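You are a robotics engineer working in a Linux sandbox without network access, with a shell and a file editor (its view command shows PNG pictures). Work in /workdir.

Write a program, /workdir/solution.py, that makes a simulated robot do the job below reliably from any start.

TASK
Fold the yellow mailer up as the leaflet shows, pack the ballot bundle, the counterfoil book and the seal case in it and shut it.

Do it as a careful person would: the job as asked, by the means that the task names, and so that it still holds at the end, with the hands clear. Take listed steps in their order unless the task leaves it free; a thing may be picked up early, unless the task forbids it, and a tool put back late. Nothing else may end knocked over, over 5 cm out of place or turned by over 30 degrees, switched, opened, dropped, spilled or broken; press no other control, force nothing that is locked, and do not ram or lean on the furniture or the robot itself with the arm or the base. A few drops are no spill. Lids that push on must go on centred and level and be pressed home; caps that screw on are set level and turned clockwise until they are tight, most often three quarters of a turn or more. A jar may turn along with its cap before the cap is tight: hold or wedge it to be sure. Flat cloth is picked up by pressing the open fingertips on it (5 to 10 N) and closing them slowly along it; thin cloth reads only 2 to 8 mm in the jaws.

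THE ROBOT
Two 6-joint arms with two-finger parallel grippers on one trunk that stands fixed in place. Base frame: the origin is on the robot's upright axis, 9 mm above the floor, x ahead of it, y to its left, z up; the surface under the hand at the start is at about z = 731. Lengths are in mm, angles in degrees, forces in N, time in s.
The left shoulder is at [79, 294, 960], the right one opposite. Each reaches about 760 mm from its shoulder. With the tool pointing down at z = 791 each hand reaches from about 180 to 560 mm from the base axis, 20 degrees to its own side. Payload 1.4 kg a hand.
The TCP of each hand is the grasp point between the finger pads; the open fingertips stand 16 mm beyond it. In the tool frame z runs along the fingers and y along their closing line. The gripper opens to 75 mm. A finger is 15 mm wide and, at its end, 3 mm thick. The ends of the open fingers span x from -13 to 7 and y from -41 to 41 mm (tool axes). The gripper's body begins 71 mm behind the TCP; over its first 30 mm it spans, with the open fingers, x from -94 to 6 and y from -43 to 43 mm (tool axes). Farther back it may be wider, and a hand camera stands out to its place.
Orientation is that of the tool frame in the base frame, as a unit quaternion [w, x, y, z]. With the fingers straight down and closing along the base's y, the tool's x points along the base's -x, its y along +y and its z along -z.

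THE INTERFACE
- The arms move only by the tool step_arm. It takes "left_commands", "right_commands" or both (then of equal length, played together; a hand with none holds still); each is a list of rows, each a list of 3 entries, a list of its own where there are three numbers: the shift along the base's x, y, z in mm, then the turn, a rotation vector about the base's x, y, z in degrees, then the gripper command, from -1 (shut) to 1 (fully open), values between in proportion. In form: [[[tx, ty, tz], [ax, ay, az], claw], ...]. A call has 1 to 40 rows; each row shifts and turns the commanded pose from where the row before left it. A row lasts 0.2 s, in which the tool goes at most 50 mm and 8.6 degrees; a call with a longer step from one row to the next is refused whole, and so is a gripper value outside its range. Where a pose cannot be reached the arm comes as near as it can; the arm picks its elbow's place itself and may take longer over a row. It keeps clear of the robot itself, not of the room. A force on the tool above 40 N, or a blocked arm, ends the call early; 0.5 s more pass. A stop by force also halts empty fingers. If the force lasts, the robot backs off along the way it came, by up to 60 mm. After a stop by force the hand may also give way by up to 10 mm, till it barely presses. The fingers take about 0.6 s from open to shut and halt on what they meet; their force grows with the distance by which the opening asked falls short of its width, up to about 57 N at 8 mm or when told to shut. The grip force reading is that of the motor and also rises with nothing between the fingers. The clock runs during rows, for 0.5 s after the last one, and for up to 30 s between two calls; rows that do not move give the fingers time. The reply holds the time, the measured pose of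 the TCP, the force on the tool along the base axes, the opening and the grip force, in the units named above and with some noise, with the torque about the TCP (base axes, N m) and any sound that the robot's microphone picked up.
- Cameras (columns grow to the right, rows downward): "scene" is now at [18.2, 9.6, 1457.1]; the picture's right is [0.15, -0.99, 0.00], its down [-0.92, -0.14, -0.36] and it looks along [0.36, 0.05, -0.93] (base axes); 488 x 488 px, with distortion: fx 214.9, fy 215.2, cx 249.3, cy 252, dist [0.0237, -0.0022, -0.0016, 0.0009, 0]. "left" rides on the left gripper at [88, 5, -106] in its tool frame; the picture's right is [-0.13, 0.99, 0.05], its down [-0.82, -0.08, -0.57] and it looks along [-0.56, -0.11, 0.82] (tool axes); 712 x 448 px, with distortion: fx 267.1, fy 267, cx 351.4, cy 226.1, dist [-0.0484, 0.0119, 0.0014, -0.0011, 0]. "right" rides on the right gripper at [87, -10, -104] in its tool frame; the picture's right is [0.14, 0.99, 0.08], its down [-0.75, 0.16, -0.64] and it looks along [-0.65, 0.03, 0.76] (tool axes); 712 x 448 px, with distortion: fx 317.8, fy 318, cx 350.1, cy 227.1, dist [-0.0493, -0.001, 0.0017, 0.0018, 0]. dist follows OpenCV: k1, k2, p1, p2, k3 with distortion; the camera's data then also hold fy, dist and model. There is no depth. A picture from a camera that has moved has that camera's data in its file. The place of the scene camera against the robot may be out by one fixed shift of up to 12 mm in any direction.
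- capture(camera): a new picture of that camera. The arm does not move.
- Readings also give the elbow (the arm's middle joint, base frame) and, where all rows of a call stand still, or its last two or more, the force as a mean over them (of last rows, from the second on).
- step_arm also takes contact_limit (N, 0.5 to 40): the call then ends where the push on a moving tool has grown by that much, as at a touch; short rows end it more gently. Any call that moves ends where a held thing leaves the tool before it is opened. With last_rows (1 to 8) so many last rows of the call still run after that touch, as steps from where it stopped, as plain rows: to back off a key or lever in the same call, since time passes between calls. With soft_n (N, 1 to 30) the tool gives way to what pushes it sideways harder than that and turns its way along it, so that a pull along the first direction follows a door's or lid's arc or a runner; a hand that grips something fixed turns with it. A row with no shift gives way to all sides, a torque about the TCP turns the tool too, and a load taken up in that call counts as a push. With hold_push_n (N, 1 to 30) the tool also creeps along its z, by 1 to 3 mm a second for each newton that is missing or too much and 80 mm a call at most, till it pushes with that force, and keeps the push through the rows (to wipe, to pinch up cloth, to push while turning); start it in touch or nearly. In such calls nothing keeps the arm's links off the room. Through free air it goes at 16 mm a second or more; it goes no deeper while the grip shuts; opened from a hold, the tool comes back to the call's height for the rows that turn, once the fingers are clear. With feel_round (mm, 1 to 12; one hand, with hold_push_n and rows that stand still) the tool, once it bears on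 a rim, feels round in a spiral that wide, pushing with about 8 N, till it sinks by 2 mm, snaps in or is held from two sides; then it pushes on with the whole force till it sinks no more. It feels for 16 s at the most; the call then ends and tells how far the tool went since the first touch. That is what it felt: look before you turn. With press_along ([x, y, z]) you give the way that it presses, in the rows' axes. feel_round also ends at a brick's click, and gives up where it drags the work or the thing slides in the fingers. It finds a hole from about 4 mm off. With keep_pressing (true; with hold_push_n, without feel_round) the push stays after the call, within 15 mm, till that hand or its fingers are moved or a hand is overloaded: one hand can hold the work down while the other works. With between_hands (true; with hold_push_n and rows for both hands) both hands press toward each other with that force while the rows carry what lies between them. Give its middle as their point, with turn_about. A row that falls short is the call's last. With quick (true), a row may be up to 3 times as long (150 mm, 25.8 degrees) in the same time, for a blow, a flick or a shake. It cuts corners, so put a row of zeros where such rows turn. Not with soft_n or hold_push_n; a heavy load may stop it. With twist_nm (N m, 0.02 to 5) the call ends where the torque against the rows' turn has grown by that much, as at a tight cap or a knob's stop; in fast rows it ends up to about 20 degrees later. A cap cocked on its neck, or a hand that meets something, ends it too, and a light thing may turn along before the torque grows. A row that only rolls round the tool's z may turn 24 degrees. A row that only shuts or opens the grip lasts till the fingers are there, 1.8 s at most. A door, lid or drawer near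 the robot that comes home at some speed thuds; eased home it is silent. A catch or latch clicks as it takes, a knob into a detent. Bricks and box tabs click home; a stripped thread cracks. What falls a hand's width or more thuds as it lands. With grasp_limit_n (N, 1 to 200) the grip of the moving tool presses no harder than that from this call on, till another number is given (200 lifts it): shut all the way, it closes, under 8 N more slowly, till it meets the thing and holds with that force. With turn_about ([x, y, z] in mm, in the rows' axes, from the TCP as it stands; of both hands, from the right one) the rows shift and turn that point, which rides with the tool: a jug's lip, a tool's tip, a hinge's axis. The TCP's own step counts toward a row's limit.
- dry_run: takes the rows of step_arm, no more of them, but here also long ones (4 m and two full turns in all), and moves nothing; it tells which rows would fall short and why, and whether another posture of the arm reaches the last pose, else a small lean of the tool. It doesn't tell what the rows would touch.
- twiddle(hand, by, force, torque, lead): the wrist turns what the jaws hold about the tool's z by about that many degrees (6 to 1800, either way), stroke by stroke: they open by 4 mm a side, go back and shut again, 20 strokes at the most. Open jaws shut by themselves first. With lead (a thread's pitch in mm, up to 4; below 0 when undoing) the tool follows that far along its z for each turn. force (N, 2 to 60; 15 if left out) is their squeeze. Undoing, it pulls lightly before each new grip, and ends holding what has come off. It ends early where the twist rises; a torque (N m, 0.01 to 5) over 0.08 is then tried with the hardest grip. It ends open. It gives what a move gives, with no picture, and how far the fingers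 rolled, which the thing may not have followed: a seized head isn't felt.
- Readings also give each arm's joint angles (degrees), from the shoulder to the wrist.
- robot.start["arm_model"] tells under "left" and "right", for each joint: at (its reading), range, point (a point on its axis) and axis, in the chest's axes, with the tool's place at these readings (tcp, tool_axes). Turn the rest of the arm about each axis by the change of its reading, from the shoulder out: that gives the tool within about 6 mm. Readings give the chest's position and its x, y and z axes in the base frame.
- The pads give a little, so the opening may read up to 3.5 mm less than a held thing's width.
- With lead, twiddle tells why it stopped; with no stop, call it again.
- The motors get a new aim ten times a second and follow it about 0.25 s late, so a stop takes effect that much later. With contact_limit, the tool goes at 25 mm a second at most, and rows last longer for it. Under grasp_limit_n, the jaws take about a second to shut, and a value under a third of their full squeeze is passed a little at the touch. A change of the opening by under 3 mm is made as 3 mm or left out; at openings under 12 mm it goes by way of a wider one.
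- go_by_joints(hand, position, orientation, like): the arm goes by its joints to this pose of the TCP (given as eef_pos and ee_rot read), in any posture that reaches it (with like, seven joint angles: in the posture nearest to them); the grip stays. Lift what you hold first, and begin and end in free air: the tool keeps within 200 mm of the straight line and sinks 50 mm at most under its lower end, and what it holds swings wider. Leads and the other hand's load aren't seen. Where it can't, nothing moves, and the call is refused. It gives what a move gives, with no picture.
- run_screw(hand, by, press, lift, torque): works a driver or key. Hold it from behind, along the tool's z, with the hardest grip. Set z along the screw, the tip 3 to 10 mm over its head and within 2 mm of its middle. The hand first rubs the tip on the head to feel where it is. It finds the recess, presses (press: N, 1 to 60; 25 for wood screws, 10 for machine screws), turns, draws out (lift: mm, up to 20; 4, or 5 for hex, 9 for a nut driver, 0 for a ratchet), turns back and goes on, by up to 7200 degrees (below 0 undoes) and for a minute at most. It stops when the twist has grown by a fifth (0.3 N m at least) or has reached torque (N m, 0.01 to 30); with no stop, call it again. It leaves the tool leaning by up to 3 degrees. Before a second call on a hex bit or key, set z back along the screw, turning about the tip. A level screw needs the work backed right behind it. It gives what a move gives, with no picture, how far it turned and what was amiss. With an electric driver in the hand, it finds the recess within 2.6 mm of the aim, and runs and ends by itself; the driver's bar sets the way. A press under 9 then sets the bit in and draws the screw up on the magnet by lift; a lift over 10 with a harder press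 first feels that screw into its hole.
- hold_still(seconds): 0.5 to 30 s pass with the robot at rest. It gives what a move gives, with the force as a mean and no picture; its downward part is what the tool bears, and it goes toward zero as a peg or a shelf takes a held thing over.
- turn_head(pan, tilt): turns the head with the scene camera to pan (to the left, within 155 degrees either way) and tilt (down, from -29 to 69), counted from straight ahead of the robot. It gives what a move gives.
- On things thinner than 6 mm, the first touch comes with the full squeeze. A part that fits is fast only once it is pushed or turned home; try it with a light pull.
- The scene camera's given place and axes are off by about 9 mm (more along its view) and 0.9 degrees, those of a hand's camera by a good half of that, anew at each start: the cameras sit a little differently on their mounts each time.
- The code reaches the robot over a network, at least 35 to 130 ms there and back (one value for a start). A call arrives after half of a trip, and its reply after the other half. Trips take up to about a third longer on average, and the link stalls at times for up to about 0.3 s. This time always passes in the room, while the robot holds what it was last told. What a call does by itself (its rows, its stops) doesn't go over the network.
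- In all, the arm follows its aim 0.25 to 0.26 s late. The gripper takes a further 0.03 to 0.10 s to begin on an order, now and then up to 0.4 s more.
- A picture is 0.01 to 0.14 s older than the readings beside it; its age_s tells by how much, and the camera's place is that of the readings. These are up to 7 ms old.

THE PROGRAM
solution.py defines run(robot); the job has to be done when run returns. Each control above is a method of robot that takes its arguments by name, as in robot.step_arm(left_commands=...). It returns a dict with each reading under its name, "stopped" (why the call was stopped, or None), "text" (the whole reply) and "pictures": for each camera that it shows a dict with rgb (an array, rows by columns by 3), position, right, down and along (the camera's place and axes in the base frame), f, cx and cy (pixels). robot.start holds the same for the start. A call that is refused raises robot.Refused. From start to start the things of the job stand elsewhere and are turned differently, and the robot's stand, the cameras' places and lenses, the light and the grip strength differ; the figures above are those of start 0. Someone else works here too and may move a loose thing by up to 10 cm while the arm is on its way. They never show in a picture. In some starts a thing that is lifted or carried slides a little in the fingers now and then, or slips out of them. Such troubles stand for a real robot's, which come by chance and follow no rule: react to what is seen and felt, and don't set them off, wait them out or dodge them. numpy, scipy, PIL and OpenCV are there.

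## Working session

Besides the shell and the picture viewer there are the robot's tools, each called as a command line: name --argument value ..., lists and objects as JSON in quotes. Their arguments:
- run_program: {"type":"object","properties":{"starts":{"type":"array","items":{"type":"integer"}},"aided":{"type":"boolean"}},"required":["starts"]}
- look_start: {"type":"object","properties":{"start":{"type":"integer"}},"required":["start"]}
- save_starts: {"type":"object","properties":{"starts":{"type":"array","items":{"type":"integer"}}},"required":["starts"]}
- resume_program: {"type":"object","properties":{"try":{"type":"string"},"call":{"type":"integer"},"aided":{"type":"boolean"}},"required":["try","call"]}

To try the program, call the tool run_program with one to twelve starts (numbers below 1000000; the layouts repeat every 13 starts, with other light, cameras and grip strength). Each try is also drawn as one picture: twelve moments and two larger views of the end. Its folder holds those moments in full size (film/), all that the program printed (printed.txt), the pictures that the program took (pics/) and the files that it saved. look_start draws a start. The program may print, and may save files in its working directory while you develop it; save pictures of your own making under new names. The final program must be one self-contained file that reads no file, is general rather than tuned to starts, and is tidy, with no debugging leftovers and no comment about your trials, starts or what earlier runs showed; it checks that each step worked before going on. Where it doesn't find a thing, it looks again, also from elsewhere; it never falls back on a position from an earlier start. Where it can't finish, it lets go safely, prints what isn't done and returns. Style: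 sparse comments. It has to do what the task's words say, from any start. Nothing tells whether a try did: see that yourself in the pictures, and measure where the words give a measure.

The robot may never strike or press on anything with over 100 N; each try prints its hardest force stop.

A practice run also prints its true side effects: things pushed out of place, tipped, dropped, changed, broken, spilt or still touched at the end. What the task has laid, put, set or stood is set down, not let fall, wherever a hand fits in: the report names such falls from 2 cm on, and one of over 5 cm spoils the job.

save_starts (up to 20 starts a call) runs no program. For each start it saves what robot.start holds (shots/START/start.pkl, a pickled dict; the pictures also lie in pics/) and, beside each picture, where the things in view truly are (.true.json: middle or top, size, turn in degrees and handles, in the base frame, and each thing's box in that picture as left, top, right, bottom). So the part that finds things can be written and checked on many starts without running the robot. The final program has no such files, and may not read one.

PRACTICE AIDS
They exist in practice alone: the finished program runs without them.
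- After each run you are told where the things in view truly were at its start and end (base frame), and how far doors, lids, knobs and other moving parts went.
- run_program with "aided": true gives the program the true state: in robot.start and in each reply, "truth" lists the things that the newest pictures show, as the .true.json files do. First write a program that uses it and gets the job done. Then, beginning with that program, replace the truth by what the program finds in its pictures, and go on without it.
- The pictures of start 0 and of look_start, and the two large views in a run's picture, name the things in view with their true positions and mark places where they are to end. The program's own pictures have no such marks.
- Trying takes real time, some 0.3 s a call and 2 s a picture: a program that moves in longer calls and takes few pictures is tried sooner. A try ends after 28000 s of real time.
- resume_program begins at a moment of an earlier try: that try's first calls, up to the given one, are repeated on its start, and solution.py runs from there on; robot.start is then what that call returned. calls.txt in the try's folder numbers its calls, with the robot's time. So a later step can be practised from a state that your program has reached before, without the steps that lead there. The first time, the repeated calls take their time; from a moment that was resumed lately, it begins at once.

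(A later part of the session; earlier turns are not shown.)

```bash
cd /workdir && cat src/job.py
```

```text
ERECT = {name: 90.0 * (name not in ("lid", "tuck") and "wing" not in name) for name in CREASES}
PIVOT = vec(60, 0, 0)


def under_lid(angle, v=106, r=150, push=(0, 0), hinge=66.5, behind=0):
    """The fingertip from the side behind the lid, which is turned like a page; push is across and along it."""
    out, normal = vec(cos(angle), 0, sin(angle)), vec(-sin(angle), 0, cos(angle))
    tip = vec(hinge, v, 0) + (r + 66.5 - hinge) * out - behind * normal
    dip, = lookup(tip[2], (5, 33), (55, 8)) if angle < 60 else lookup(angle, (60, 8), (90, 15), (165, 45))
    slant, = lookup(angle, (0, 20), (30, 15), (90, 12), (165, -10))
    way = vec(cos(dip) * sin(slant), -cos(dip) * cos(slant), -sin(dip))
    return pointing(tip, way, force=push[0] * normal - push[1] * out)


def behind_lid(angle, r, push=(0, 0)):
    return under_lid(angle, 65, r, push, behind=4)


def on_side_wall(u, z, lean=30, grip=0, push=0):
    return aim([u, 104.7, z], 0, lean, 0, grip, force=[0, 0, -push])


def rolling(angle):
    """One finger turns the inner wall down by this angle while the other backs the outer wall."""
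    v, z, tilt, lean, grip = lookup(angle, (20, 91, 124, 55, 27, 65), (50, 68, 112, 40, 27, 66), (75, 55, 93, 27, 27, 68),
                                    (90, 52, 79, 24, 27, 68), (110, 55, 60, 16, 28, 61), (135, 65, 41, 4, 30, 50),
                                    (160, 82, 28, -5, 33, 33), (180, 100, 24, -2, 33, 9))
    force = 3.5 * vec(0, -cos(angle), -sin(angle)) if angle < 100 else vec(0, 0, -1.5)
    return aim([8, v, z], tilt, lean, 0, grip, -1, force)


def side_creases(hand):
    return hand + " outer", hand + " top", hand + " inner"


def with_lid(step, angle):
    return step.within(about([66.5, 0, 72.8], [0, -angle, 0]))


def on_lid(angle, push=0, gap=2):
    return aim(with_lid(aim([66.5 + gap, 45, 158]), angle).tip, 43, 0, -70, force=[0, 0, -push])


class Job(Packer):
    """Folds the mailer, step by step."""

    def calibrate(self, frame, *aims):
        views = [self.scene]
        for step in aims:
            self.go(BOTH, step.but(grip=75), frame=frame, rest=1)
            views += self.capture(*SIDE)
        self.box.fit(views, (50, 40, 30, 20, 12, 8, 5, 3, 3), learn=True)
        return views

    def look_around(self):
        self.go(BOTH, ASIDE)
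        self.arms.reply = self.robot.turn_head(pan=0, tilt=62)
        self.box.search(*self.capture("scene"))
        self.box.fit([self.scene], (20, 12, 8))
        self.calibrate(pose([400, 0, self.table]), aim([-30, 230, 150], 30, 15), aim([-40, 150, 90], 30, 25, -90),
                       aim([-70, 130, 130], 10, 10, -30), aim([20, 190, 140], 55, -3, 88))
        self.top, self.leaflet = map_table(self.scene, self.box.frame, self.box.fold)
        for name in ITEMS:
            self.locate(name)

    def refine(self):
        views = self.calibrate(self.box.frame, aim([-25, 140, 40], 8, 8), aim([0, 150, 90], 30, 25, -90),
                               aim([110, 160, 70], 55, 5, -35), aim([-30, 170, 70], 40, 10, 80))
        for hand in SIDE:
            self.box.fit_fingertips([view for view in views if view.camera == hand])
        self.survey()

    def station(self, x):
        """The most central pose at this distance in which the mailer keeps clear of the leaflet."""
        clear = distance(self.leaflet)
        frames = [pose([x, y, self.box.frame[2, 3]], rz(y / 15)) for y in sorted(range(-100, 101, 10), key=abs)]
        return max(frames, key=lambda frame: min(clear[shadow(frame, self.box.fold)].min(), 12))

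    def route(self, goal):
        """Poses through which the blank can be slid and turned to a goal."""
        start, clear = self.box.frame, distance(self.leaflet)

        def strokes(*stops):
            frames = []
            for A, B in zip(stops, stops[1:]):
                count = int(max(abs(heading(inv(A) @ B)) / 42, norm(B[:3, 3] - A[:3, 3]) / 170)) + 1
                frames += [blend(A @ pose(PIVOT), B @ pose(PIVOT), (k + 1) / count) @ pose(-PIVOT) for k in range(count)]
            return frames

        def turned_at(x, y):
            return strokes(start, *[pose([x, y, T[2, 3]], T[:3, :3]) @ pose(-PIVOT) for T in (start, goal)], goal)

        if abs(heading(inv(start) @ goal)) < 42:
            return strokes(start, goal)
        centres = sorted(((x, y) for x in (450, 430, 410) for y in range(-60, 121, 20)),
                         key=lambda c: np.hypot(c[0] - 450, c[1]))
        return turned_at(*max(centres, key=lambda c: min(values_at(clear, c), 305)))

    def stroke(self, goal):
        """Slides the blank under two fingertips."""
        start = self.box.frame
        middle = heading(blend(start, goal, 0.5))
        grab, span = (pose([-5, 0, 0]), 195) if abs(middle) < 20 else (pose([5, 0, 0], rz(-middle)), 120)
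        frames = start @ grab, goal @ grab
        fingers = {hand: max((aim([0, span, 0], 14, lean).of(hand) for lean in (10, 20, 0, 30, -10)), key=lambda a: min(
            ease(hand, *[a.but([0, 0, z]).within(T) for T in frames for z in (0, 70)]), 20)) for hand in SIDE}
        begin, end = ({hand: a.within(frame) for hand, a in fingers.items()} for frame in frames)
        way = {hand: end[hand].tip - begin[hand].tip for hand in SIDE}
        self.arms.move({hand: [a.but([0, 0, 80]), a.but([0, 0, 40])] for hand, a in begin.items()}, rest=1)
        if self.box.agreement(self.capture("left")[0], 15) < 0.5:
            raise Trouble("the mailer has moved")
        self.arms.move({hand: [a.but([0, 0, 10]), a.but([0, 0, 1], force=[0, 0, -7])] for hand, a in begin.items()}, mm=10)
        due = {hand: self.arms.at(hand)[:3, 3] + way[hand] for hand in SIDE}
        self.arms.move({hand: [a.but([0, 0, 1], force=3 * unit(way[hand]) - [0, 0, 7])] for hand, a in end.items()},
                       mm=8, deg=3)
        self.arms.move({hand: [a.but(np.clip(due[hand] - self.arms.at(hand)[:3, 3], -25, 25) * [1, 1, 0], force=a.force)]
                        for hand, a in self.arms.aim.items()}, mm=8)
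        self.arms.move({hand: [a.but([0, 0, 2]), a.but([0, 0, 70])] for hand, a in end.items()}, mm=15)
        self.box.frame = goal

    def is_at(self, x, leeway=1.0):
        off = inv(self.station(x)) @ self.box.frame
        return (abs(vec(*off[:2, 3], heading(off))) < leeway * vec(10, 14, 4)).all()

    def slide(self, x):
        self.attempt("slide the mailer", lambda: self.stroke(self.next_stroke(self.station(x))), lambda: self.is_at(x),
                     tries=20)

    def next_stroke(self, goal):
        frames = self.route(goal)
        step = inv(self.box.frame) @ frames[0]
        return frames[1 if len(frames) > 1 and norm(apply(step, PIVOT) - PIVOT) < 40 and abs(heading(step)) < 5 else 0]

    def clear_space(self):
        stops = [self.box.frame, *self.route(self.station(360)), self.station(405)]
        self.swept = np.any([shadow(blend(A, B, s), self.box.fold) for A, B in zip(stops, stops[1:])
                             for s in np.linspace(0, 1, 7)], 0)
        zones = [(-60, 60, 250, 400), (170, 300, 100, 325), (-60, 60, -300, -250)]
        self.elbowroom = cover([apply(self.station(x), [[a, c, 0], [b, c, 0], [b, d, 0], [a, d, 0]])
                                for (a, b, c, d), x in zip(zones, (395, 360, 405))])
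        taken, obstacles = distance(self.swept | self.elbowroom) < 4, standing(pose([410, 0, self.table]), ERECT)
        for name in sorted(ITEMS, key=lambda item: -abs(self.items[item][1, 3])):
            first = self.items[name]
            if values_at(taken, footprint(name, first)).any() or not best_grasp(first, obstacles):
                parked = []
                self.attempt(f"put the {name} aside", lambda: parked.append(self.park(name, obstacles)), lambda: parked)

    def pin(self, hand, spot, push, *approach):
        """Holds the mailer down with a fingertip."""
        self.go(hand, *[spot.but(shift) for shift in approach or [(0, 0, 70)]], spot.but([0, 0, 9]))
        self.go(hand, spot.but(force=[0, 0, -push]), mm=5, rest=1)
        self.glance(OTHER[hand])

    def lift_wing(self):
        """Bends the left wing up by its edge, so that a finger can get under the lid."""
        def at_edge(angle, push=6.0, lift=0.0):
            return aim([210, 96.7 + 64 * cos(angle), level + 64 * sin(angle)], 12, 14, 0, 20, 1,
                       rx(angle) @ [0, -push, lift])

        self.slide(360)
        self.pin("right", aim([180, 45, 1], 25, 20, 20), 9)
        beside = aim([210, 171, -7], 12, 14, 0, 20, 1)
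        self.go("left", beside.but([0, 4, 47]), beside.but([0, 1, 15]))
        self.go("left", beside, mm=4)
        level = self.miss("left")[2] - 7
        self.go("left", at_edge(0).but([0, 10, 0], force=[0, 0, -1.5]), at_edge(0, 2.5, -1.5), at_edge(0, 6.7, -1.5), mm=4)
        self.go("left", at_edge(0), at_edge(14, 6, 1.4), at_edge(28, 6, 2.1), at_edge(41, 5.5, 3), at_edge(55, 5, 3),
                mm=6, rest=1)
        self.leave("left", [0, 8, 1], [0, 16, 3], [0, 30, 5])
        self.leave("right", [0, 0, 60])

    def reach_under_lid(self):
        self.go("left", under_lid(1, 190).but([0, 0, 50]), under_lid(1, 180).but([0, 0, 10]))
        self.go("left", under_lid(1, 175), under_lid(1), mm=8)

    def crease_front(self):
        """Turns the whole blank about the front crease, after which the front wall stays a little raised."""
        self.slide(360)
        self.pin("right", pointing([-85, 10, 1], [0.1, -0.4, -1], [-0.3, 1, 0]), 12)
        self.reach_under_lid()
        self.go("left", *[under_lid(a, push=(1, 0), hinge=-66.5) for a in (4, 10, 20, 30, 45, 60, 70)], mm=15)
        self.go("left", *[under_lid(a, hinge=-66.5) for a in (45, 30, 15, 8, 4)],
                *[under_lid(2, v) for v in (106, 130, 180)], under_lid(2, 190).but([0, 0, 50]), mm=20)
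        self.leave("right", [0, 0, 80])

    def raise_front(self):
        def outside(angle, push=0):
            out, normal = vec(-cos(angle), 0, sin(angle)), vec(sin(angle), 0, cos(angle))
            r, gap, tilt, lean, rise = lookup(angle, (20, 67, 13, 30, 29, 50), (50, 62, 9, 30, 33, 25),
                                              (80, 58, 2, 30, 35, 0), (120, 60, 2, 30, 35, -40), (150, 60, 2, 25, 35, -80))
            return aim(vec(-66.5, 28, 0) + r * out - gap * normal, tilt, lean, -90, 36 if angle < 135 else 24, -1,
                       push * vec(cos(rise), 0, sin(rise)))

        self.slide(410)
        self.pin("right", aim([22, 50, 1], 35, 0, 0), 15, [-30, 100, 115], [-20, 0, 105])
        start = self.box.fold["front"]
        before = aim([-81 - 73 * cos(start), 28, 65 * sin(start)], 30, 18, -90, 36, -1)
        self.go("left", before.but([0, 50, 60]), before)
        for push in (5.5, 7, 8):
            self.braced("left", outside(start), mm=8)
            self.braced("left", *[outside(a, push * min(a / 60, 1)) for a in (35, 50, 70, 95, 115, 130) if a > start],
                        share=0.8, mm=8)
            if self.miss("left")[2] > -11:
                break
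            self.braced("left", *[outside(a) for a in (100, 70, 50) if a > start], mm=12)
        else:
            raise Trouble("the finger slides down the wall")
        self.braced("left", outside(140, 8), outside(150, 13), outside(158, 17), share=0.5, mm=8, rest=7)
        self.braced("left", *[outside(a) for a in (135, 110, 85, 65)], mm=12)
        self.leave("left", [-10, 0, 60])
        self.leave("right", [-20, 0, 105], [-30, 100, 115])

    def crease_back(self):
        self.slide(360)
        self.pin("right", aim([15, 5, 1], 20, 8, -75), 12, [-30, 100, 115], [-20, 0, 105])
        self.reach_under_lid()
        self.braced("left", *[under_lid(a, push=(2, 0)) for a in (10, 20, 30, 45, 60, 75, 88)], mm=12)
        self.braced("left", *[under_lid(a) for a in (60, 45, 30, 20)], mm=20)
        self.leave("right", [0, 0, 50], [0, 170, 90])
        self.leave("left", [0, 90, 0])

    def raise_back(self):
        def on_wall(angle, r, push=0):
            tip = vec(66.5 + r * cos(angle) + 4 * sin(angle), 50, r * sin(angle) - 4 * cos(angle))
            return pointing(tip, [-0.05, -0.6, -1], [-1, 0.3, 0], [-0.3 * push, 0, -push])

        self.slide(360)
        self.pin("right", pointing([10, 190, 1], [0.2, -0.45, -1], [-1, 0.3, 0]), 14)
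        start = self.box.fold["back"] - 9
        self.go("left", under_lid(start, 200, 200), under_lid(start, 106, 200), behind_lid(start + 2, 200))
        self.go("left", *[behind_lid(angle, r, (1.5, 1.5)) for angle, r in (
            (45, 200), (60, 195), (75, 190), (90, 175), (105, 160), (120, 140), (128, 120)) if angle > start], mm=12)
        self.go("left", *[on_wall(a, 58, push) for a, push in ((132, 4), (142, 7), (152, 12), (158, 17))], mm=8, rest=5)
        self.go("left", on_wall(140, 58), on_wall(125, 65), behind_lid(110, 90), behind_lid(90, 100),
                behind_lid(70, 100), mm=12)
        self.leave("right", [-5, 20, 25], [-50, 60, 80])
        self.go("left", aim([120, 130, 100], 70, 20), aim([110, 200, 100], 60, 25))

    def fold_ears(self, hand):
        def behind(end, angle, push=0, r=45, up=0):
            out, normal = vec(-end * sin(angle), cos(angle), 0), vec(-end * cos(angle), -sin(angle), 0)
            z, *attitude = lookup(angle, (20, 13, 35, 25, 80), (100, 18, 43, -8, 75)) if end < 0 else lookup(
                angle, (0, 20, 50, 0, -45), (50, 22, 60, 5, -25), (90, 24, 62, 15, -5), (125, 28, 58, 30, 15),
                (160, 32, 53, 38, 35))
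            overhang = up * cos(self.box.fold["front"]) * (end < 0)
            return aim(vec(end * 69 - overhang, 105, z + up) + r * out - 6 * normal, *attitude - vec(0, 0.4 * overhang, 0),
                       force=push * normal)

        self.slide(408)
        self.pin(OTHER[hand], aim([0, 46, 1], 20, 8, -75), 15, [-35, 100, 115], [-25, 0, 105])
        for end, name in ((1, hand + " back ear"), (-1, hand + " front ear")):
            start = min(self.box.fold[name], 0) - 20
            way = [(-20, 110, 60), (start + 4, 85, 12)] if end > 0 else [(start + 8, 48, 70), (start, 48, 45)]
            if self.box.fold[name] < 80:
                self.go(hand, *[behind(end, angle, 0, r, up) for angle, r, up in way], behind(end, start))
                self.braced(hand, *[behind(end, a, 1.5) for a in (-15, 0, 20, 40, 60, 90)],
                            *[behind(end, a, 2.5) for a in (110, 130, 150, 168)], mm=8, rest=5)
                self.braced(hand, *[behind(end, a) for a in (140, 110, 80)], mm=12)
                self.leave(hand, [0, 70, 40])
        self.leave(OTHER[hand], [-25, 0, 105], [-35, 100, 115])

    def clamp(self, hand, grasp, approach, squeeze, thickness):
        """Holds the mailer by a wall."""
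        self.go(hand, grasp.but(approach, 40), grasp.but(grip=40))
        self.go(hand, grasp.but(), grasp_limit_n=squeeze, rest=3)
        if abs(self.arms.opening(hand) - thickness) > 0.55 * thickness:
            raise Trouble("the wall is not between the fingers")

    def press_lid_forward(self, hand, r):
        start = self.box.fold["back"] - 27
        self.go(hand, aim([100, 220, r], 60, 25), under_lid(start, 190, r), behind_lid(start, r))
        self.go(hand, behind_lid(78, r, (1, 0)), behind_lid(92, r, (1.5, 0)), mm=10)

    def release_lid(self, hand, r):
        self.go(hand, behind_lid(75, r), behind_lid(58, r), mm=8)
        self.go(hand, under_lid(55, 180, r), aim([100, 210, r], 60, 25), HOME)

    def reach_under_side(self, hand, z):
        self.go(hand, aim([-25, 285, z + 35], 57, 10), aim([-25, 280, z], 57, 10))
        self.go(hand, aim([-25, 235, z], 57, 10), mm=8)

    def roll_over(self, hand):
        """Raises a side wall with one finger and bends its inner half over the other finger."""
        def outside(angle):
            tilt, lean, grip = lookup(angle, (0, 57, 10, 0), (25, 75, 15, 0), (50, 75, 22, 0), (70, 75, 28, 31),
                                      (90, 65, 28, 62), (100, 60, 28, 62))
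            return aim([0, 108.3 + 124 * cos(angle) + 3 * sin(angle), 124 * sin(angle)], tilt, lean, 0, grip, -1,
                       1.5 * vec(0, -sin(angle), cos(angle)))

        if self.is_flat(hand):
            self.box.fold.update(zip(side_creases(hand), (8.0, 4.0, 3.0)))
            self.glance(*SIDE, creases=["back"])
            self.braced(hand, *[outside(a) for a in (10, 25, 40, 55, 70, 85, 95)], mm=10)
            self.braced(hand, *[rolling(a) for a in (30, 50, 75, 90, 105)], mm=8)
        else:
            way = [rolling(75).but().within(about([0, 108.3, 0], [-a, 0, 0])) for a in (48, 32, 16, -3)]
            self.go(hand, way[0].but([-20, 70, 25]), way[0])
            self.braced(hand, *way, *[rolling(a).within(pose([0, -4, 0])) for a in (90, 105)], mm=8)
        self.box.fold.update(zip(side_creases(hand), (90.0, 48.0, 57.0)))

    def is_flat(self, hand):
        return sum(self.box.fold[crease] for crease in side_creases(hand)) < 80

    def roll_in(self, hand):
        """While the first wall goes down, the other hand keeps the back wall upright."""
        if not self.box.fast:
            self.press_lid_forward(OTHER[hand], 130)
        self.go(hand, *[rolling(a) for a in (105, 122, 135, 148, 160, 170, 180)], mm=4, rest=2, grasp_limit_n=200)
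        if not self.box.fast:
            self.release_lid(OTHER[hand], 130)

    def seat(self, hand):
        """Leans on the rolled wall, squeezes its tabs over their slots and lets them sink in till they click."""
        def astride(grip, push=0, z=11):
            return on_side_wall(12, z, 33, grip).but(force=[0.13 * push, 0, -push])

        self.go(hand, astride(0, z=24), rest=3, grasp_limit_n=35)
        if self.arms.opening(hand) > 13 or norm(self.miss(hand)) > 15:
            raise Trouble("the inner wall has not gone down")
        self.go(hand, astride(15, z=24), rest=2)
        self.go(hand, astride(15), mm=3)
        if self.miss(hand)[2] > 9:
            raise Trouble("the hand does not get down on the wall")
        self.go(hand, astride(15, 13), rest=2)
        for push, squeeze in 2 * ((13, 40), (13, 12), (10, 45), (10, 12), (16, 55), (16, 12), (7, 25), (20, 55), (20, 14)):
            if self.arms.clicks < 2:
                self.go(hand, astride(15, push), astride(0, push), rest=4, grasp_limit_n=squeeze)
                self.go(hand, astride(15, push), rest=3)

    def latch(self, hand):
        with suppress(Trouble):
            self.roll_in(hand)
            self.seat(hand)
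        if not self.arms.clicks:
            self.go(hand, self.here(hand).but(), *[rolling(a).but() for a in (170, 160, 135, 110, 90, 75)],
                    rolling(75).but().within(about([0, 108.3, 0], [-45, 0, 0])), mm=8)
            raise Trouble("the tabs do not click")
        self.box.fast |= {"front", "back"} if self.box.fast else set()
        self.box.fast |= {name for name in CREASES if hand in name and "wing" not in name}
        self.box.fold.update(dict.fromkeys(self.box.fast, 90.0), front=89.0, back=90.5)
        self.go(hand, on_side_wall(12, 19, 33, 15), on_side_wall(12, 19, 33, 30), on_side_wall(4, 45, 33, 30), mm=8)
        self.go(hand, on_side_wall(-32, 110, 33, 30), HOME)

    def first_side(self):
        def on_front_wall(angle, push=0, tipped=0):
            step = aim([-66.5, 65, 45], 30, 0, -90, force=[0, 0, -push])
            return step.within(about([66.5, 0, 0], [0, tipped, 0]) @ about([-66.5, 0, 0], [0, angle - 90, 0]))

        if self.is_flat("left"):
            self.slide(408)
        else:
            self.centre(1.5)
        self.arms.clicks = 0
        self.clamp("right", on_front_wall(self.box.fold["front"]), [-5, 0, 60], 20, 3)
        self.go("right", on_front_wall(80, 6), on_front_wall(96, 8), on_front_wall(88, 8), mm=6)
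        self.box.fold["front"] = 88.0
        self.press_lid_forward("left", 100)
        self.release_lid("left", 100)
        if self.is_flat("left"):
            self.go("right", on_front_wall(88), on_front_wall(88, -1, 6), on_front_wall(88, -1, 13), mm=6)
            self.reach_under_side("left", 4)
            self.go("right", on_front_wall(88), on_front_wall(88, 8), mm=6)
        self.roll_over("left")
        self.leave("right", [0, 0, 70], grip=40)
        self.latch("left")

    def tow(self, hand, grasp, approach, thickness):
        """Holds the mailer by a wall and draws it to its station."""
        self.clamp(hand, grasp, approach, 30, thickness)
        self.box.frame = self.station(410)
        self.go(hand, grasp, grasp.but(force=[0, 0, -4.5]), mm=8, deg=3, rest=1)
        self.glance(OTHER[hand], "scene")

    def hold_front_wall(self, hand):
        self.tow(hand, aim([-66.5, 55, 42], 35, 0, -90), [-10, 20, 63], 3)

    def hold_side_wall(self, hand):
        self.centre()
        self.tow(hand, on_side_wall(-14, 44, 31), [-21, 0, 65], 9)

    def centre(self, leeway=2.2):
        if not self.is_at(410, leeway):
            hand = "left" if self.box.frame[1, 3] > 0 else "right"
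            self.hold_front_wall(hand)
            self.leave(hand, [-15, 40, 50], [-30, 120, 70], grip=30)
            self.survey()

    def second_side(self):
        def holding(push, tipped=0):
            return hold.but(force=[0, 0, -push]).within(about([0, 110, 0], [-tipped, 0, 0]))

        self.hold_side_wall("left")
        self.arms.clicks, hold = 0, self.here("left")
        if self.is_flat("right"):
            self.go("left", holding(2, 4), holding(2, 8), mm=6, deg=3)
            self.reach_under_side("right", 20)
            self.go("left", holding(2), holding(5), mm=6, deg=3)
        self.roll_over("right")
        self.latch("right")
        self.leave("left", [-15, 0, 50], [-35, 0, 70], grip=30)

    def load(self, name):
        self.centre()
        self.pack(name)

    def fold_wing(self, hand):
        def around(angle, push=0, ahead=0):
            grip, = lookup(angle, (95, 70), (120, 54), (150, 32), (175, 11))
            return aim([66.5 - ahead - 47 * sin(angle) + 3 * cos(angle), 96.7 + 47 * cos(angle) + 2 * sin(angle), 138],
                       55, -3, 88, grip, 1, [-0.7 * push * max(cos(angle), 0), -push * sin(angle), 0])

        if hand == "left":
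            self.hold_side_wall("right")
        else:
            self.hold_front_wall("left")
        self.go(hand, around(-25).but([-50, 90, 0]), around(-25).but([0, 50, 0]), around(-25), grasp_limit_n=200)
        self.braced(hand, around(0), around(25, 1.2, 7), around(50, 2.4, 4),
                    *[around(a, 2.8) for a in (75, 95, 120, 150, 175)], mm=6, rest=8)
        self.go(hand, around(175).but(grip=60), rest=2)
        self.leave(hand, [-10, 80, 10], [-60, 170, 0])
        self.leave(OTHER[hand], [-15, 20, 50], [-35, 60, 75], grip=30)

    def crease_tuck(self):
        def pinching(lid, angle, grip=0, push=0):
            step = aim([66.5, 40, 236], 45, 0, -90, grip).within(about([66.5, 0, 202.2], [0, -angle, 0]))
            return with_lid(step, lid).but(force=[push, 0, 0])

        self.hold_front_wall("left")
        start = pinching(self.box.fold["lid"], self.box.fold["tuck"], 50)
        self.go("right", start.but([-60, 190, -20]), start.but([0, 110, 0]), start)
        self.go("right", start.but(grip=0), grasp_limit_n=200, rest=3)
        self.braced("right", pinching(-3, 50, 0, 2), pinching(-12, 85, 0, 2.5), pinching(-24, 108, 0, 3), mm=8, rest=1)
        self.braced("right", pinching(-8, 70), pinching(0, 42), mm=8)
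        self.go("right", pinching(0, 42, 30), rest=2)
        self.leave("right", [0, 85, 10], [-40, 190, 0])
        self.leave("left", [-15, 40, 50], [-30, 120, 70], grip=30)

    def span_tuck(self):
        """Bends the tuck far under and holds it so, with one finger on it and the other behind the lid."""
        def on_tuck(angle, lid=0):
            r, grip, push, *attitude = lookup(angle, (20, 54, 70, 0, 53, 9), (48, 55, 70, 0, 48, 5), (70, 54, 70, 2.2, 43, 0),
                                              (95, 51, 70, 3.6, 39, 0), (120, 49, 52, 3.5, 35, 0), (135, 48, 41, 3, 35, 0))
            tip = aim([66.5 - r * sin(angle) + 3 * cos(angle), 40, 202.2 + r * cos(angle) + 2 * sin(angle)])
            return aim(with_lid(tip, lid).tip, *attitude, -90, grip, -1, [0.25 * push * (angle > 90), 0, -push])

        self.centre(1.3)
        self.pin("left", aim([-52, 86, 73], 60, 0, -90), 6, [-10, 70, 50], [0, 0, 25])
        # On a steep tuck the fingertip slides, and the lid leans forward until it takes hold.
        start = min(self.box.fold["tuck"], 80)
        leans = np.clip((68 - start) / 3, 0, 8) * vec(0, 0.8, 1, 0.6, 0.2) + self.box.fold["lid"] * vec(1, 1, 1, 0.7, 0.4)
        above = on_tuck(start - 20, leans[0]).but()
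        self.go("right", above.but([-30, 170, -40]), above.but([0, 85, 0]), above, grasp_limit_n=200)
        self.braced("right", *map(on_tuck, np.linspace(start + 5, 95, 5), leans), on_tuck(120), on_tuck(135), mm=6, rest=1)
        self.leave("left", [0, 5, 18], [-10, 70, 40])
        self.box.fold["tuck"] = 135.0
        self.glance("left", "right", creases=["lid", "tuck"])
        if self.box.fold["tuck"] < 109 or self.miss("right")[2] > 16:
            raise Trouble("the tuck has slipped from the fingers")

    def lower_lid(self):
        """The right hand steers the tuck in behind the front wall, and the left takes the lid over."""
        def lowered(angle):
            step = with_lid(aim([47, 40, 169 + slid], 35, -10 * min(angle / 45, 1), -90, 41), angle)
            return step.but(force=[-0.6 * sin(2 * angle), 0, -3])

        slid = max(self.miss("right")[2], 0)
        self.box.fold.update(tuck=90.0, lid=90.0)
        self.go("right", *[lowered(angle) for angle in (15, 30, 45, 58, 70)], mm=6)
        self.go("left", on_lid(70, gap=50).but([0, 100, 0]), on_lid(70, gap=30))
        self.go("left", on_lid(70, 3), mm=6)
        last = self.here("right")
        self.go("right", last.but(grip=last.grip + 4), last.but(-60 * last.T[:3, 2], last.grip + 10), mm=8)
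        self.go("right", HOME)

    def shut(self):
        if self.box.fold["lid"] > 30:
            raise Trouble("the lid has sprung half open")
        self.box.fast |= {"left wing", "right wing"}
        self.span_tuck()
        self.lower_lid()
        self.go("left", on_lid(80, 4), on_lid(90, 4), on_lid(90, 10), mm=5, rest=2)
        self.go("left", on_lid(90), on_lid(90, gap=70), mm=8)

    def bend(self, act, least, *creases, also=(), tries=4):
        self.attempt("fold the " + " and the ".join(creases), act,
                     lambda: all(self.box.fold[crease] > least for crease in creases), *creases, *also, tries=tries)

    def steps(self):
        yield "find the things", self.look_around
        yield "clear a space", self.clear_space
        yield "lay the mailer straight", lambda: self.slide(360)
        yield "check the hands against the cameras", self.refine
        yield "lift a wing", lambda: self.bend(self.lift_wing, 8, "left wing", tries=10)
        yield "crease the front wall", lambda: self.bend(self.crease_front, 13, "front")
        yield "raise the front wall", lambda: self.bend(self.raise_front, 70, "front", also=("left front ear", "right front ear"))
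        yield "crease the back wall", lambda: self.bend(self.crease_back, 18, "back")
        yield "raise the back wall", lambda: self.bend(self.raise_back, 70, "back")
        for hand in ("right", "left"):
            yield f"fold the {hand} ears in", lambda h=hand: self.bend(
                lambda: self.fold_ears(h), 77, h + " back ear", h + " front ear", also=("front", "back"))
        for hand, act in (("left", self.first_side), ("right", self.second_side)):
            yield f"roll the {hand} wall in", lambda h=hand, a=act: self.attempt(
                f"latch the {h} wall", a, lambda: h + " inner" in self.box.fast, "front", "back", *side_creases(h))
        for name in ITEMS:
            yield f"pack the {name}", lambda n=name: self.attempt(
                f"pack the {n}", lambda: self.load(n), lambda: self.is_packed(n), tries=6)
        for hand in SIDE:
            yield f"fold the {hand} wing", lambda h=hand: self.bend(lambda: self.fold_wing(h), 87, h + " wing")
        yield "fold the tuck", lambda: self.bend(self.crease_tuck, 28, "tuck")
        yield "shut the lid", lambda: self.attempt(
            "shut the lid", self.shut, lambda: self.box.fold["lid"] > 84 and self.quality > 0.88, "lid", "tuck")


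def run(robot):
    job = Job(robot)
    steps = list(job.steps())
    for number, (_, step) in enumerate(steps):
        try:
            step()
        except (Trouble, robot.Refused) as trouble:
            job.let_go()
            print(f"Stopped: {trouble}. Not done:", ", ".join(what for what, _ in steps[number:]))
            return
```

```bash
cd /workdir && cat src/base.py src/arms.py src/dev.py; cat mk.sh o.sh s.sh; cat tmp/pk.py
```

```text
BOTH = "both"
HOME = aim([375, 250, 875], 30, 15)
ASIDE = aim([300, 480, 980], grip=75)
ROOM = np.eye(4)


class Worker:
    """Moves and looks in the mailer's frame. Aims are given for the left hand and mirrored for the right."""

    def __init__(self, robot):
        self.robot, self.box, self.scene, self.quality = robot, Tracker(table=740), None, 0
        self.arms = Arms(robot, self.box)

    def go(self, hand, *aims, frame=None, **options):
        abreast = pose([np.clip(self.box.frame[0, 3] - 440, -65, 0), 0, 0])
        frames = [abreast if a in (HOME, ASIDE) else self.box.frame if frame is None else frame for a in aims]
        self.arms.move({h: [a.of(h).within(T) for a, T in zip(aims, frames)] for h in SIDE if hand in (h, BOTH)},
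                       **options)

    def braced(self, hand, *aims, share=1.0, **options):
        """Moves one hand while the other, which holds the mailer, pushes against it."""
        path, hold = [a.of(hand).within(self.box.frame) for a in aims], self.arms.aim[OTHER[hand]]
        against = [hold.but(force=[*-share * a.force[:2], hold.force[2]]) for a in path]
        self.arms.move({hand: path, OTHER[hand]: against}, **options)

    def here(self, hand):
        return self.arms.aim[hand].within(inv(self.box.frame)).of(hand)

    def miss(self, hand):
        """How far the fingertips are from their aim."""
        return (self.arms.at(hand)[:3, 3] - self.arms.aim[hand].tip) @ self.box.frame[:3, :3] * [1, SIDE[hand], 1]

    def leave(self, hand, *shifts, grip=None):
        start = self.here(hand)
        self.go(hand, start.but(), start.but(grip=grip), *[start.but(shift, grip) for shift in shifts], HOME, mm=25)

    def capture(self, *cameras):
        views = [View(c, self.robot.capture(camera=c)["pictures"][c], self.arms.reply) for c in cameras]
        for view in views:
            view.settle(self.box.errors)
            if view.camera == "scene":
                self.scene = view
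        return views

    def glance(self, *cameras, creases=()):
        if self.box.follow(self.capture(*cameras), creases) < 0.6:
            raise Trouble("the mailer has moved")

    def find(self, views, creases=()):
        """Finds the mailer near where it was or anywhere else, and tells whether it is there."""
        before = self.box.frame, dict(self.box.fold)
        self.quality = self.box.follow(views, creases)
        if self.quality < 0.8:
            nearby = self.quality, self.box.frame, self.box.fold
            self.box.frame, self.box.fold = before
            self.box.search(self.scene)
            afar = self.box.follow(views, creases), self.box.frame, self.box.fold
            self.quality, self.box.frame, self.box.fold = max(nearby, afar, key=lambda fit: fit[0])
        return self.quality > 0.6

    def survey(self, *creases):
        """Finds the mailer's pose and the angles of these creases, from farther off if need be."""
        for outlook in (HOME, ASIDE, HOME):
            self.go(BOTH, outlook, rest=1)
            self.arms.take_stock(*[hand for hand in SIDE if norm(self.miss(hand)) > 15])
            if self.find(self.capture(*CAMERAS), creases) and outlook is HOME:
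                return
        raise Trouble("the mailer is not to be seen")

    def let_go(self):
        """Takes the push off, opens the fingers and draws both hands back and up."""
        for shift in (0, 50, None):
            for hand in SIDE:
                now = Aim(self.arms.at(hand), np.clip(self.arms.opening(hand) + 15 * (shift == 0), 0, 75))
                rise = max(self.box.frame[2, 3] + 130 - now.tip[2], 0)
                way = vec(0, 30 * SIDE[hand], rise) if shift is None else -shift * now.T[:3, 2]
                with suppress(Trouble, self.robot.Refused):
                    self.arms.move({hand: [now.but(way)]}, mm=15, rest=1)

    def attempt(self, what, act, done, *creases, tries=4):
        """Repeats an action until its result is seen."""
        for _ in range(tries):
            if done():
                return
            try:
                act()
            except (Trouble, self.robot.Refused) as trouble:
                print(f"{what}: {trouble}")
                self.let_go()
            self.survey(*creases)
        if not done():
            raise Trouble(f"could not {what}")


OTHER = {"left": "right", "right": "left"}
TIP = vec(-1, 0, 15.5)
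JOINT_LAG = vec(0.25, 0.9, 0.55, 0.3, 0.37, 0.35)
JOINT_STIFFNESS = vec(80, 80, 80, 10, 10, 10)


class Trouble(Exception):
    """A step cannot go on as planned."""


class Aim:
    """Pose of the point between the fingertips, the opening, and the force to put on what they touch."""

    def __init__(self, T, grip=0.0, force=(0, 0, 0)):
        self.T, self.tip, self.grip, self.force = T, T[:3, 3], grip, np.asarray(force, float)

    def within(self, frame):
        return Aim(frame @ self.T, self.grip, frame[:3, :3] @ self.force)

    def of(self, hand):
        return Aim(mirrored(self.T, SIDE[hand]), self.grip, self.force * [1, SIDE[hand], 1])

    def but(self, shift=(0, 0, 0), grip=None, force=(0, 0, 0)):
        return Aim(pose(shift) @ self.T, self.grip if grip is None else grip, force)

    def toward(self, goal, s):
        return Aim(blend(self.T, goal.T, s), self.grip + s * (goal.grip - self.grip),
                   self.force + s * (goal.force - self.force))

    def joints(self, hand):
        return inverse(self.T @ pose(-TIP), SIDE[hand])

    def nearest_joints(self, hand):
        """Near the joints' ends the fingertips keep their place and the hand gives up some of its attitude."""
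        low, high = (LIMITS + [2, -2]).T + [[0, 0, 22, 0, 0, 0], [0] * 6]
        q = np.clip(self.joints(hand)[0], low, high)
        for _ in range(6):
            tip = apply(forward(q, SIDE[hand]), TIP)
            if norm(self.tip - tip) < 0.2:
                break
            J = jacobian(q, SIDE[hand], tip) * ((low < q) & (q < high)) * [1, 1, 1, 1, 0, 0]
            q = np.clip(q + np.degrees(J.T @ np.linalg.solve(J @ J.T + 400 * np.eye(3), self.tip - tip)), low, high)
        return q


def aim(tip, tilt=0, lean=0, spin=0, grip=0.0, finger=0, force=(0, 0, 0)):
    """An aim for the left hand, tilted outward and leant toward the robot; finger puts one fingertip at tip."""
    R = rx(-tilt) @ ry(-lean) @ rz(spin) @ DOWN
    return Aim(pose(tip - R[:, 1] * finger * grip / 2, R), grip, force)


def pointing(tip, way, camera=(-1, 0, 0), force=(0, 0, 0)):
    z = unit(way)
    x = unit(camera - np.dot(camera, z) * z)
    return Aim(pose(tip, np.array([x, np.cross(z, x), z]).T), 0.0, force)


class Arms:
    """Leads the fingertips through aims, making up for the joints' offsets, lag and softness."""

    def __init__(self, robot, tracker):
        self.robot, self.tracker, self.reply, self.clicks = robot, tracker, robot.start, 0
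        self.trend, self.sag = ({hand: np.zeros(6) for hand in SIDE} for _ in range(2))
        self.command, self.aim = {}, {}
        self.take_stock(*SIDE)

    def take_stock(self, *hands):
        for hand in hands:
            self.command[hand] = reading(self.reply, hand)
            self.aim[hand] = Aim(self.at(hand), np.clip(self.opening(hand), 0, 75))

    def opening(self, hand):
        return self.reply[hand + "_opening"]

    def at(self, hand):
        errors, q = self.tracker.errors[hand], inverse(reading(self.reply, hand), SIDE[hand])[0]
        return pose(errors[12:]) @ forward(q + errors[:6], SIDE[hand]) @ pose(TIP)

    def rows(self, paths, mm, deg, rest):
        steps = {hand: [self.aim[hand]] for hand in paths}
        for goals in zip(*paths.values()):
            legs = [(steps[hand], steps[hand][-1], goal) for hand, goal in zip(paths, goals)]
            count = max(max(norm(b.tip - a.tip) / mm, norm(rotvec(b.T[:3, :3] @ a.T[:3, :3].T)) / deg,
                            norm(b.force - a.force) / 2, abs(b.grip - a.grip) / 25, 1) for _, a, b in legs)
            for path, a, b in legs:
                path += [a.toward(b, s) for s in np.linspace(0, 1, int(np.ceil(count)) + 1)[1:]]
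        return {hand: path + path[-1:] * rest for hand, path in steps.items()}

    def commands(self, hand, path):
        """The pose to command for each aim, and how far beyond the aim it lies."""
        poses = [self.command[hand]]
        strain = [norm(poses[0][:3, 3] - self.reply[hand + "_eef_pos"])]
        joints = [step.but(-self.tracker.errors[hand][12:]).nearest_joints(hand) for step in path]
        for before, q, step in zip(joints, joints[1:], path[1:]):
            J = jacobian(q, SIDE[hand], step.tip)
            give = J.T @ step.force / 1000 / JOINT_STIFFNESS
            give /= max(1, norm(J @ give) / 80)
            self.trend[hand] = np.clip(self.trend[hand] + (q - before) / 0.25, -1, 1)
            lead = JOINT_LAG * self.trend[hand] - self.sag[hand] + np.degrees(give)
            q = np.clip(q - self.tracker.errors[hand][:6] + lead, *(LIMITS + [1, -1]).T)
            poses.append(forward(q, SIDE[hand]))
            strain.append(norm(J @ give))
        return poses, strain

    def move(self, paths, mm=30, deg=6, rest=0, **options):
        steps = self.rows(paths, mm, deg, rest)
        total = max(map(len, steps.values())) - 1
        poses, strain = {hand: [self.command[hand]] * (total + 1) for hand in SIDE}, {}
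        for hand in SIDE:
            if hand in paths:
                poses[hand], strain[hand] = self.commands(hand, steps[hand])
            else:
                steps[hand] = [self.aim[hand]] * (total + 1)
        moving, end = list(paths), 0
        for _ in range(total + 5):
            # The robot takes a quickly growing strain for a blocked arm, so it is built up over several calls.
            begin, end = end, end + 1
            while end < min(begin + 40, total) and all(s[end + 1] < max(42, s[begin] + 20) for s in strain.values()):
                end += 1
            rows = {}
            for hand in moving:
                way = [self.command[hand]] + poses[hand][begin + 1:end + 1]
                rows[hand + "_commands"] = [
                    [(B[:3, 3] - A[:3, 3]).tolist(), rotvec(B[:3, :3] @ A[:3, :3].T).tolist(), step.grip / 37.5 - 1]
                    for A, B, step in zip(way, way[1:], steps[hand][begin + 1:])]
            self.reply = self.robot.step_arm(quick=True, **rows, **options)
            text, moving, options = self.reply["text"], list(paths), {}
            self.clicks += sum(line.count("click") for line in text.splitlines() if line.startswith("heard"))
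            if self.reply["stopped"]:
                self.take_stock(*SIDE)
                row = re.search(r"stopped in row (\d+).*left the tool", text)
                if not row:
                    raise Trouble(self.reply["stopped"])
                moving, end = list(SIDE), begin + int(row[1]) - 1
                continue
            short = dict(re.findall(r"(left|right) hand out of reach.*?row (\d+)", text))
            end = min([end] + [begin + int(row) for row in short.values()])
            self.command = {hand: poses[hand][end] for hand in SIDE}
            self.aim = {hand: steps[hand][end] for hand in SIDE}
            if short:
                self.take_stock(*short)
                raise Trouble("a pose is out of reach")
            if end == total:
                return self.learn_sag(paths)
        raise Trouble("the move keeps being stopped")

    def learn_sag(self, paths):
        for hand, path in paths.items():
            miss = Aim(self.at(hand)).joints(hand)[0] - path[-1].joints(hand)[0]
            if not any(step.force.any() for step in path) and abs(miss).max() < 2:
                self.sag[hand] += 0.1 * miss


# ---- development only ----
import pickle, time, sys, glob, copy, traceback, inspect, hashlib
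np.set_printoptions(precision=1, suppress=True, linewidth=200)
_out = []
def say(*a): _out.append(" ".join(f'{x:.1f}' if isinstance(x, float) else str(x) for x in a))
def print(*a): say('!!', *a)
def I(v): return '[' + ' '.join(str(int(round(x))) for x in v) + ']'
TN={'front':'front wall','back':'back wall','lid':'lid','tuck':'tuck flap'}
for _h in SIDE: TN.update({f'{_h} {a}':f'{_h} {b}' for a,b in(('front ear','front ear'),('back ear','back ear'),('outer','outer wall'),('top','wall top'),('inner','inner wall'),('wing','lid wing'))})
def short(n): return n if n in('lid','tuck') else ''.join(w[0] for w in n.split())
class Spy:
    def __init__(s, robot):
        s.robot, s.start, s.Refused = robot, robot.start, robot.Refused
        s.log = []; s.last = robot.start; s.truth = {}; s.base = 0; s.note('start', {}, robot.start); s.told = {}
    def note(s, name, kw, r):
        if 'left_eef_pos' in r: s.last = {k: v for k, v in r.items() if k not in ('pictures', 'truth')}
        s.now = {t['name'].replace('yellow mailer ', ''): t for t in r.get('truth', [])}; s.truth.update(s.now)
        s.log.append(dict(call=name, kw=kw, reply=r, last=s.last, n=s.base + len(s.log)))
        extra = [l for l in r['text'].split('\n') if l and not l.startswith(('t:', 'left_', 'right_', 'chest', 'head pan', 'left joints allow', 'right joints allow', 'stops so', 'taken'))]
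        if extra and name != 'start': say('  >>', s.n, extra)
    @property
    def n(s): return s.base + len(s.log) - 1
    def __getattr__(s, name):
        def f(**kw):
            r = getattr(s.robot, name)(**kw); s.note(name, kw, r); return r
        return f
    def save(s):
        pickle.dump(s.log, open('log.pkl', 'wb')); open('out.txt', 'w').write('\n'.join(_out) + '\n')
STOP = 99; ONCE = False; SPLIT = 0; PICS = ()
class Quit(Exception): pass
def state(job):
    d = {k: v for k, v in vars(job).items() if k not in ('robot', 'box', 'arms', 'scene') and not callable(v)}
    a = job.arms
    return copy.deepcopy(dict(job=d, box={k: v for k, v in vars(job.box).items() if not callable(v)}, scene=job.scene and vars(job.scene), trend=a.trend, sag=a.sag, command=a.command, aim={h: (x.T, x.grip, x.force) for h, x in a.aim.items()}))
def restore(job, m):
    vars(job).update({k: v for k, v in m['job'].items() if k != 'packed' or v}); vars(job.box).update(m['box']); job.scene = View.__new__(View); vars(job.scene).update(m['scene'])
    a = job.arms; a.sag = m['sag']; a.trend, a.command, a.aim = m['trend'], m['command'], {h: Aim(*x) for h, x in m['aim'].items()}
def run(robot):
    spy = Spy(robot); job = Job(spy); job.gauge = np.eye(4); first = 0; marks = []; t0 = time.time()
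    def true_frame():
        m = spy.truth.get('yellow mailer')
        return m and pose(m['centre'], rz(m['yaw'] + 90))
    def box():
        if 'yellow mailer' not in spy.now: return ''
        D = inv(job.box.frame) @ job.gauge @ true_frame(); t = spy.now['yellow mailer']['tilt']
        return f"box{I([*D[:2, 3], heading(D)])}" + (f't{t}' if t > 1 else '')
    def angles():
        o = []
        for k, n in TN.items():
            if n in spy.now and abs(spy.now[n]['now'] - spy.told.get(k, 0)) > 2.5: spy.told[k] = spy.now[n]['now']; o.append(f'{short(k)}={spy.told[k]:.0f}')
        return ' '.join(o)
    move0 = job.arms.move
    def move(paths, **kw):
        f = next(f for f in inspect.stack(0)[1:] if f.function not in ('go', 'braced', 'travel', 'step', 'move'))
        n = len(next(iter(paths.values())))
        if f.function in (SPLIT or ()) and n > 1:
            for i in range(n):
                move({h: p[i:i + 1] for h, p in paths.items()}, **dict(kw, rest=kw.get('rest', 0) * (i == n - 1)))
                for c in PICS: spy.capture(camera=c)
            return
        try: move0(paths, **kw)
        finally:
            R = job.box.frame[:3, :3]
            spy.log[-1].update(aim={h: (a.T, a.grip, a.force) for h, a in job.arms.aim.items()}, at={h: job.arms.at(h) for h in SIDE}, B=job.box.frame, fn=f.function, hands=list(paths))
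            say(' ', spy.n, f.function, *[f"{h[0]}{I(job.here(h).tip)}e{I(job.miss(h))}F{I(spy.last[h + '_ft_force'] @ R * [1, SIDE[h], 1])}g{job.arms.opening(h):.0f}" for h in paths], box(), angles())
    job.arms.move = move
    follow0 = job.box.follow
    def follow(views, creases=(), *a, **k):
        before = copy.deepcopy(dict(frame=job.box.frame, fold=job.box.fold, errors=job.box.errors, creases=creases, nv=len(views), fast=job.box.fast))
        q = follow0(views, creases, *a, **k); spy.log[-1].setdefault('follow', []).append(dict(before, truth=dict(spy.truth), gauge=job.gauge))
        now = {}
        for e in spy.log[-len(views):]: now.update({t['name'].replace('yellow mailer ', ''): t for t in e['reply'].get('truth', [])})
        spy.now = now; F = job.box.frame
        say(' *', spy.n, f'see {q:.2f}', I([*F[:2, 3], heading(F)]), box(), *[f"{short(k)}={job.box.fold[k]:.0f}/{now.get(n, {}).get('now', np.nan):.0f}" for k, n in TN.items() if k in creases or n in now and abs(now[n]['now'] - job.box.fold[k]) > 4])
        return q
    job.box.follow = follow
    spot0 = job.spot
    def spot(view, name, *a, **k):
        r = spot0(view, name, *a, **k); t = spy.truth.get(name); P = job.items.get(name)
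        D = inv(job.gauge @ pose(t['centre'], rz(t['yaw']))) @ P if t and P is not None else np.eye(4)
        say(' *', spy.n, 'spot', view.camera, name, r, P is not None and I([*P[:2, 3], heading(P)]), 'err', I([*D[:2, 3], wrap(2 * heading(D)) / 2]))
        return r
    job.spot = spot
    if robot.start['t'] > 0:
        for f in sorted(glob.glob('/workdir/runs/*/marks.pkl'))[::-1]:
            hit = [m for m in pickle.load(open(f, 'rb')) if abs(m['t'] - robot.start['t']) < 1.5 and 'pos' in m and norm(vec(*m['pos']) - [*robot.start['left_eef_pos'], *robot.start['right_eef_pos']]) < 1.5]
            if hit: break
        m = hit[0]; restore(job, m); first = m['next']; spy.base = m['call']; spy.truth = dict(m['truth'], **spy.truth)
    if ONCE:
        attempt0 = job.attempt
        def attempt(what, *a, **k):
            if what.startswith(('fold', 'latch', 'pack', 'shut')): k['tries'] = ONCE
            return attempt0(what, *a, **k)
        job.attempt = attempt
    try:
        for i, (what, step) in list(enumerate(job.steps()))[first:STOP]:
            say('--', i, what); step()
            if i in (0, 3) and true_frame() is not None: job.gauge = job.box.frame @ inv(true_frame()); say('gauge', I(job.box.frame[:3, 3] - true_frame()[:3, 3]), job.box.errors['left'], job.box.errors['right'])
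            job.arms.reply = spy.hold_still(seconds=0.5)
            marks.append(dict(state(job), t=spy.last['t'], pos=[*spy.last['left_eef_pos'], *spy.last['right_eef_pos']], next=i + 1, call=spy.n, truth=dict(spy.truth)))
            say('==', i, 'call', spy.n, f"t={spy.last['t']:.0f}")
        say('DONE')
    except Trouble as e:
        say('FAILED', i, what, e)
    except Exception:
        say('FAILED', traceback.format_exc())
    finally:
        spy.told = {}; spy.now = spy.truth; say('END', angles(), 'wall', round(time.time() - t0))
        if 'FAKE' not in globals(): spy.save(); pickle.dump(marks, open('marks.pkl', 'wb'))
#!/bin/bash
# mk.sh            -> final program;  mk.sh 'STOP=5'  -> development build with that extra line
cat src/{kin,card,cam,eyes,items,arms,base,pack,job}.py > solution.py
if [ $# -gt 0 ]; then cat src/dev.py >> solution.py; printf '%s\n' "$@" >> solution.py; fi
python3 -m py_compile solution.py
#!/bin/bash
# o.sh run [from-step [to-step]] : condensed log
awk -v a=${2:-0} -v b=${3:-99} '/^-- /{s=$2} s>=a && s<=b || /^(FAILED|END|DONE)/' runs/$1/out.txt | grep -v "^  [0-9]* \(${SKIP:-leave\|survey\|calibrate\|pick\|put\|park\|locate\|stroke\|look_around\|pin}\)" | cut -c1-${W:-170}
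#!/bin/bash
for d in runs/$1*; do echo "## $d"; grep "^!!\|^FAILED\|^DONE\|>>\|Error" $d/out.txt | grep -v "click, click\|left the tool" | cut -c1-${W:-150} | uniq -c | head -${N:-14}; done
import pickle,sys,numpy as np
for run in sys.argv[1:]:
    log=pickle.load(open(f'{run}/log.pkl','rb'));T={};last=None;print(run)
    for e in log:
        T.update({x['name']:x for x in e['reply'].get('truth',[])})
        if e.get('fn') in('spread','pack','fold_wing','span_tuck') and 'yellow mailer' in T:
            m=T['yellow mailer'];a=np.radians(m['yaw']+90);o=[]
            for n,(l,w) in (('ballot bundle',(90,54)),('counterfoil book',(90,46)),('seal case',(75,48))):
                if n not in T: continue
                d=np.array(T[n]['centre'])-m['centre'];u,v=d[0]*np.cos(a)+d[1]*np.sin(a),-d[0]*np.sin(a)+d[1]*np.cos(a)
                y=(T[n]['yaw']-m['yaw']-90+90)%180-90
                if abs(v)<100 and abs(u)<70 and d[2]<20: o.append(f"{n[0]} u{u:.0f} v{v:.0f} y{y:.0f} ext{abs(v)+w/2*np.cos(np.radians(y))+l/2*abs(np.sin(np.radians(y))):.0f}")
            if len(o)>1 and (e['fn'],len(o))!=last and (e['fn']!='pack' or len(o)==2) : print('  ',e['n'],e['fn'],' | '.join(o));last=(e['fn'],len(o))
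```

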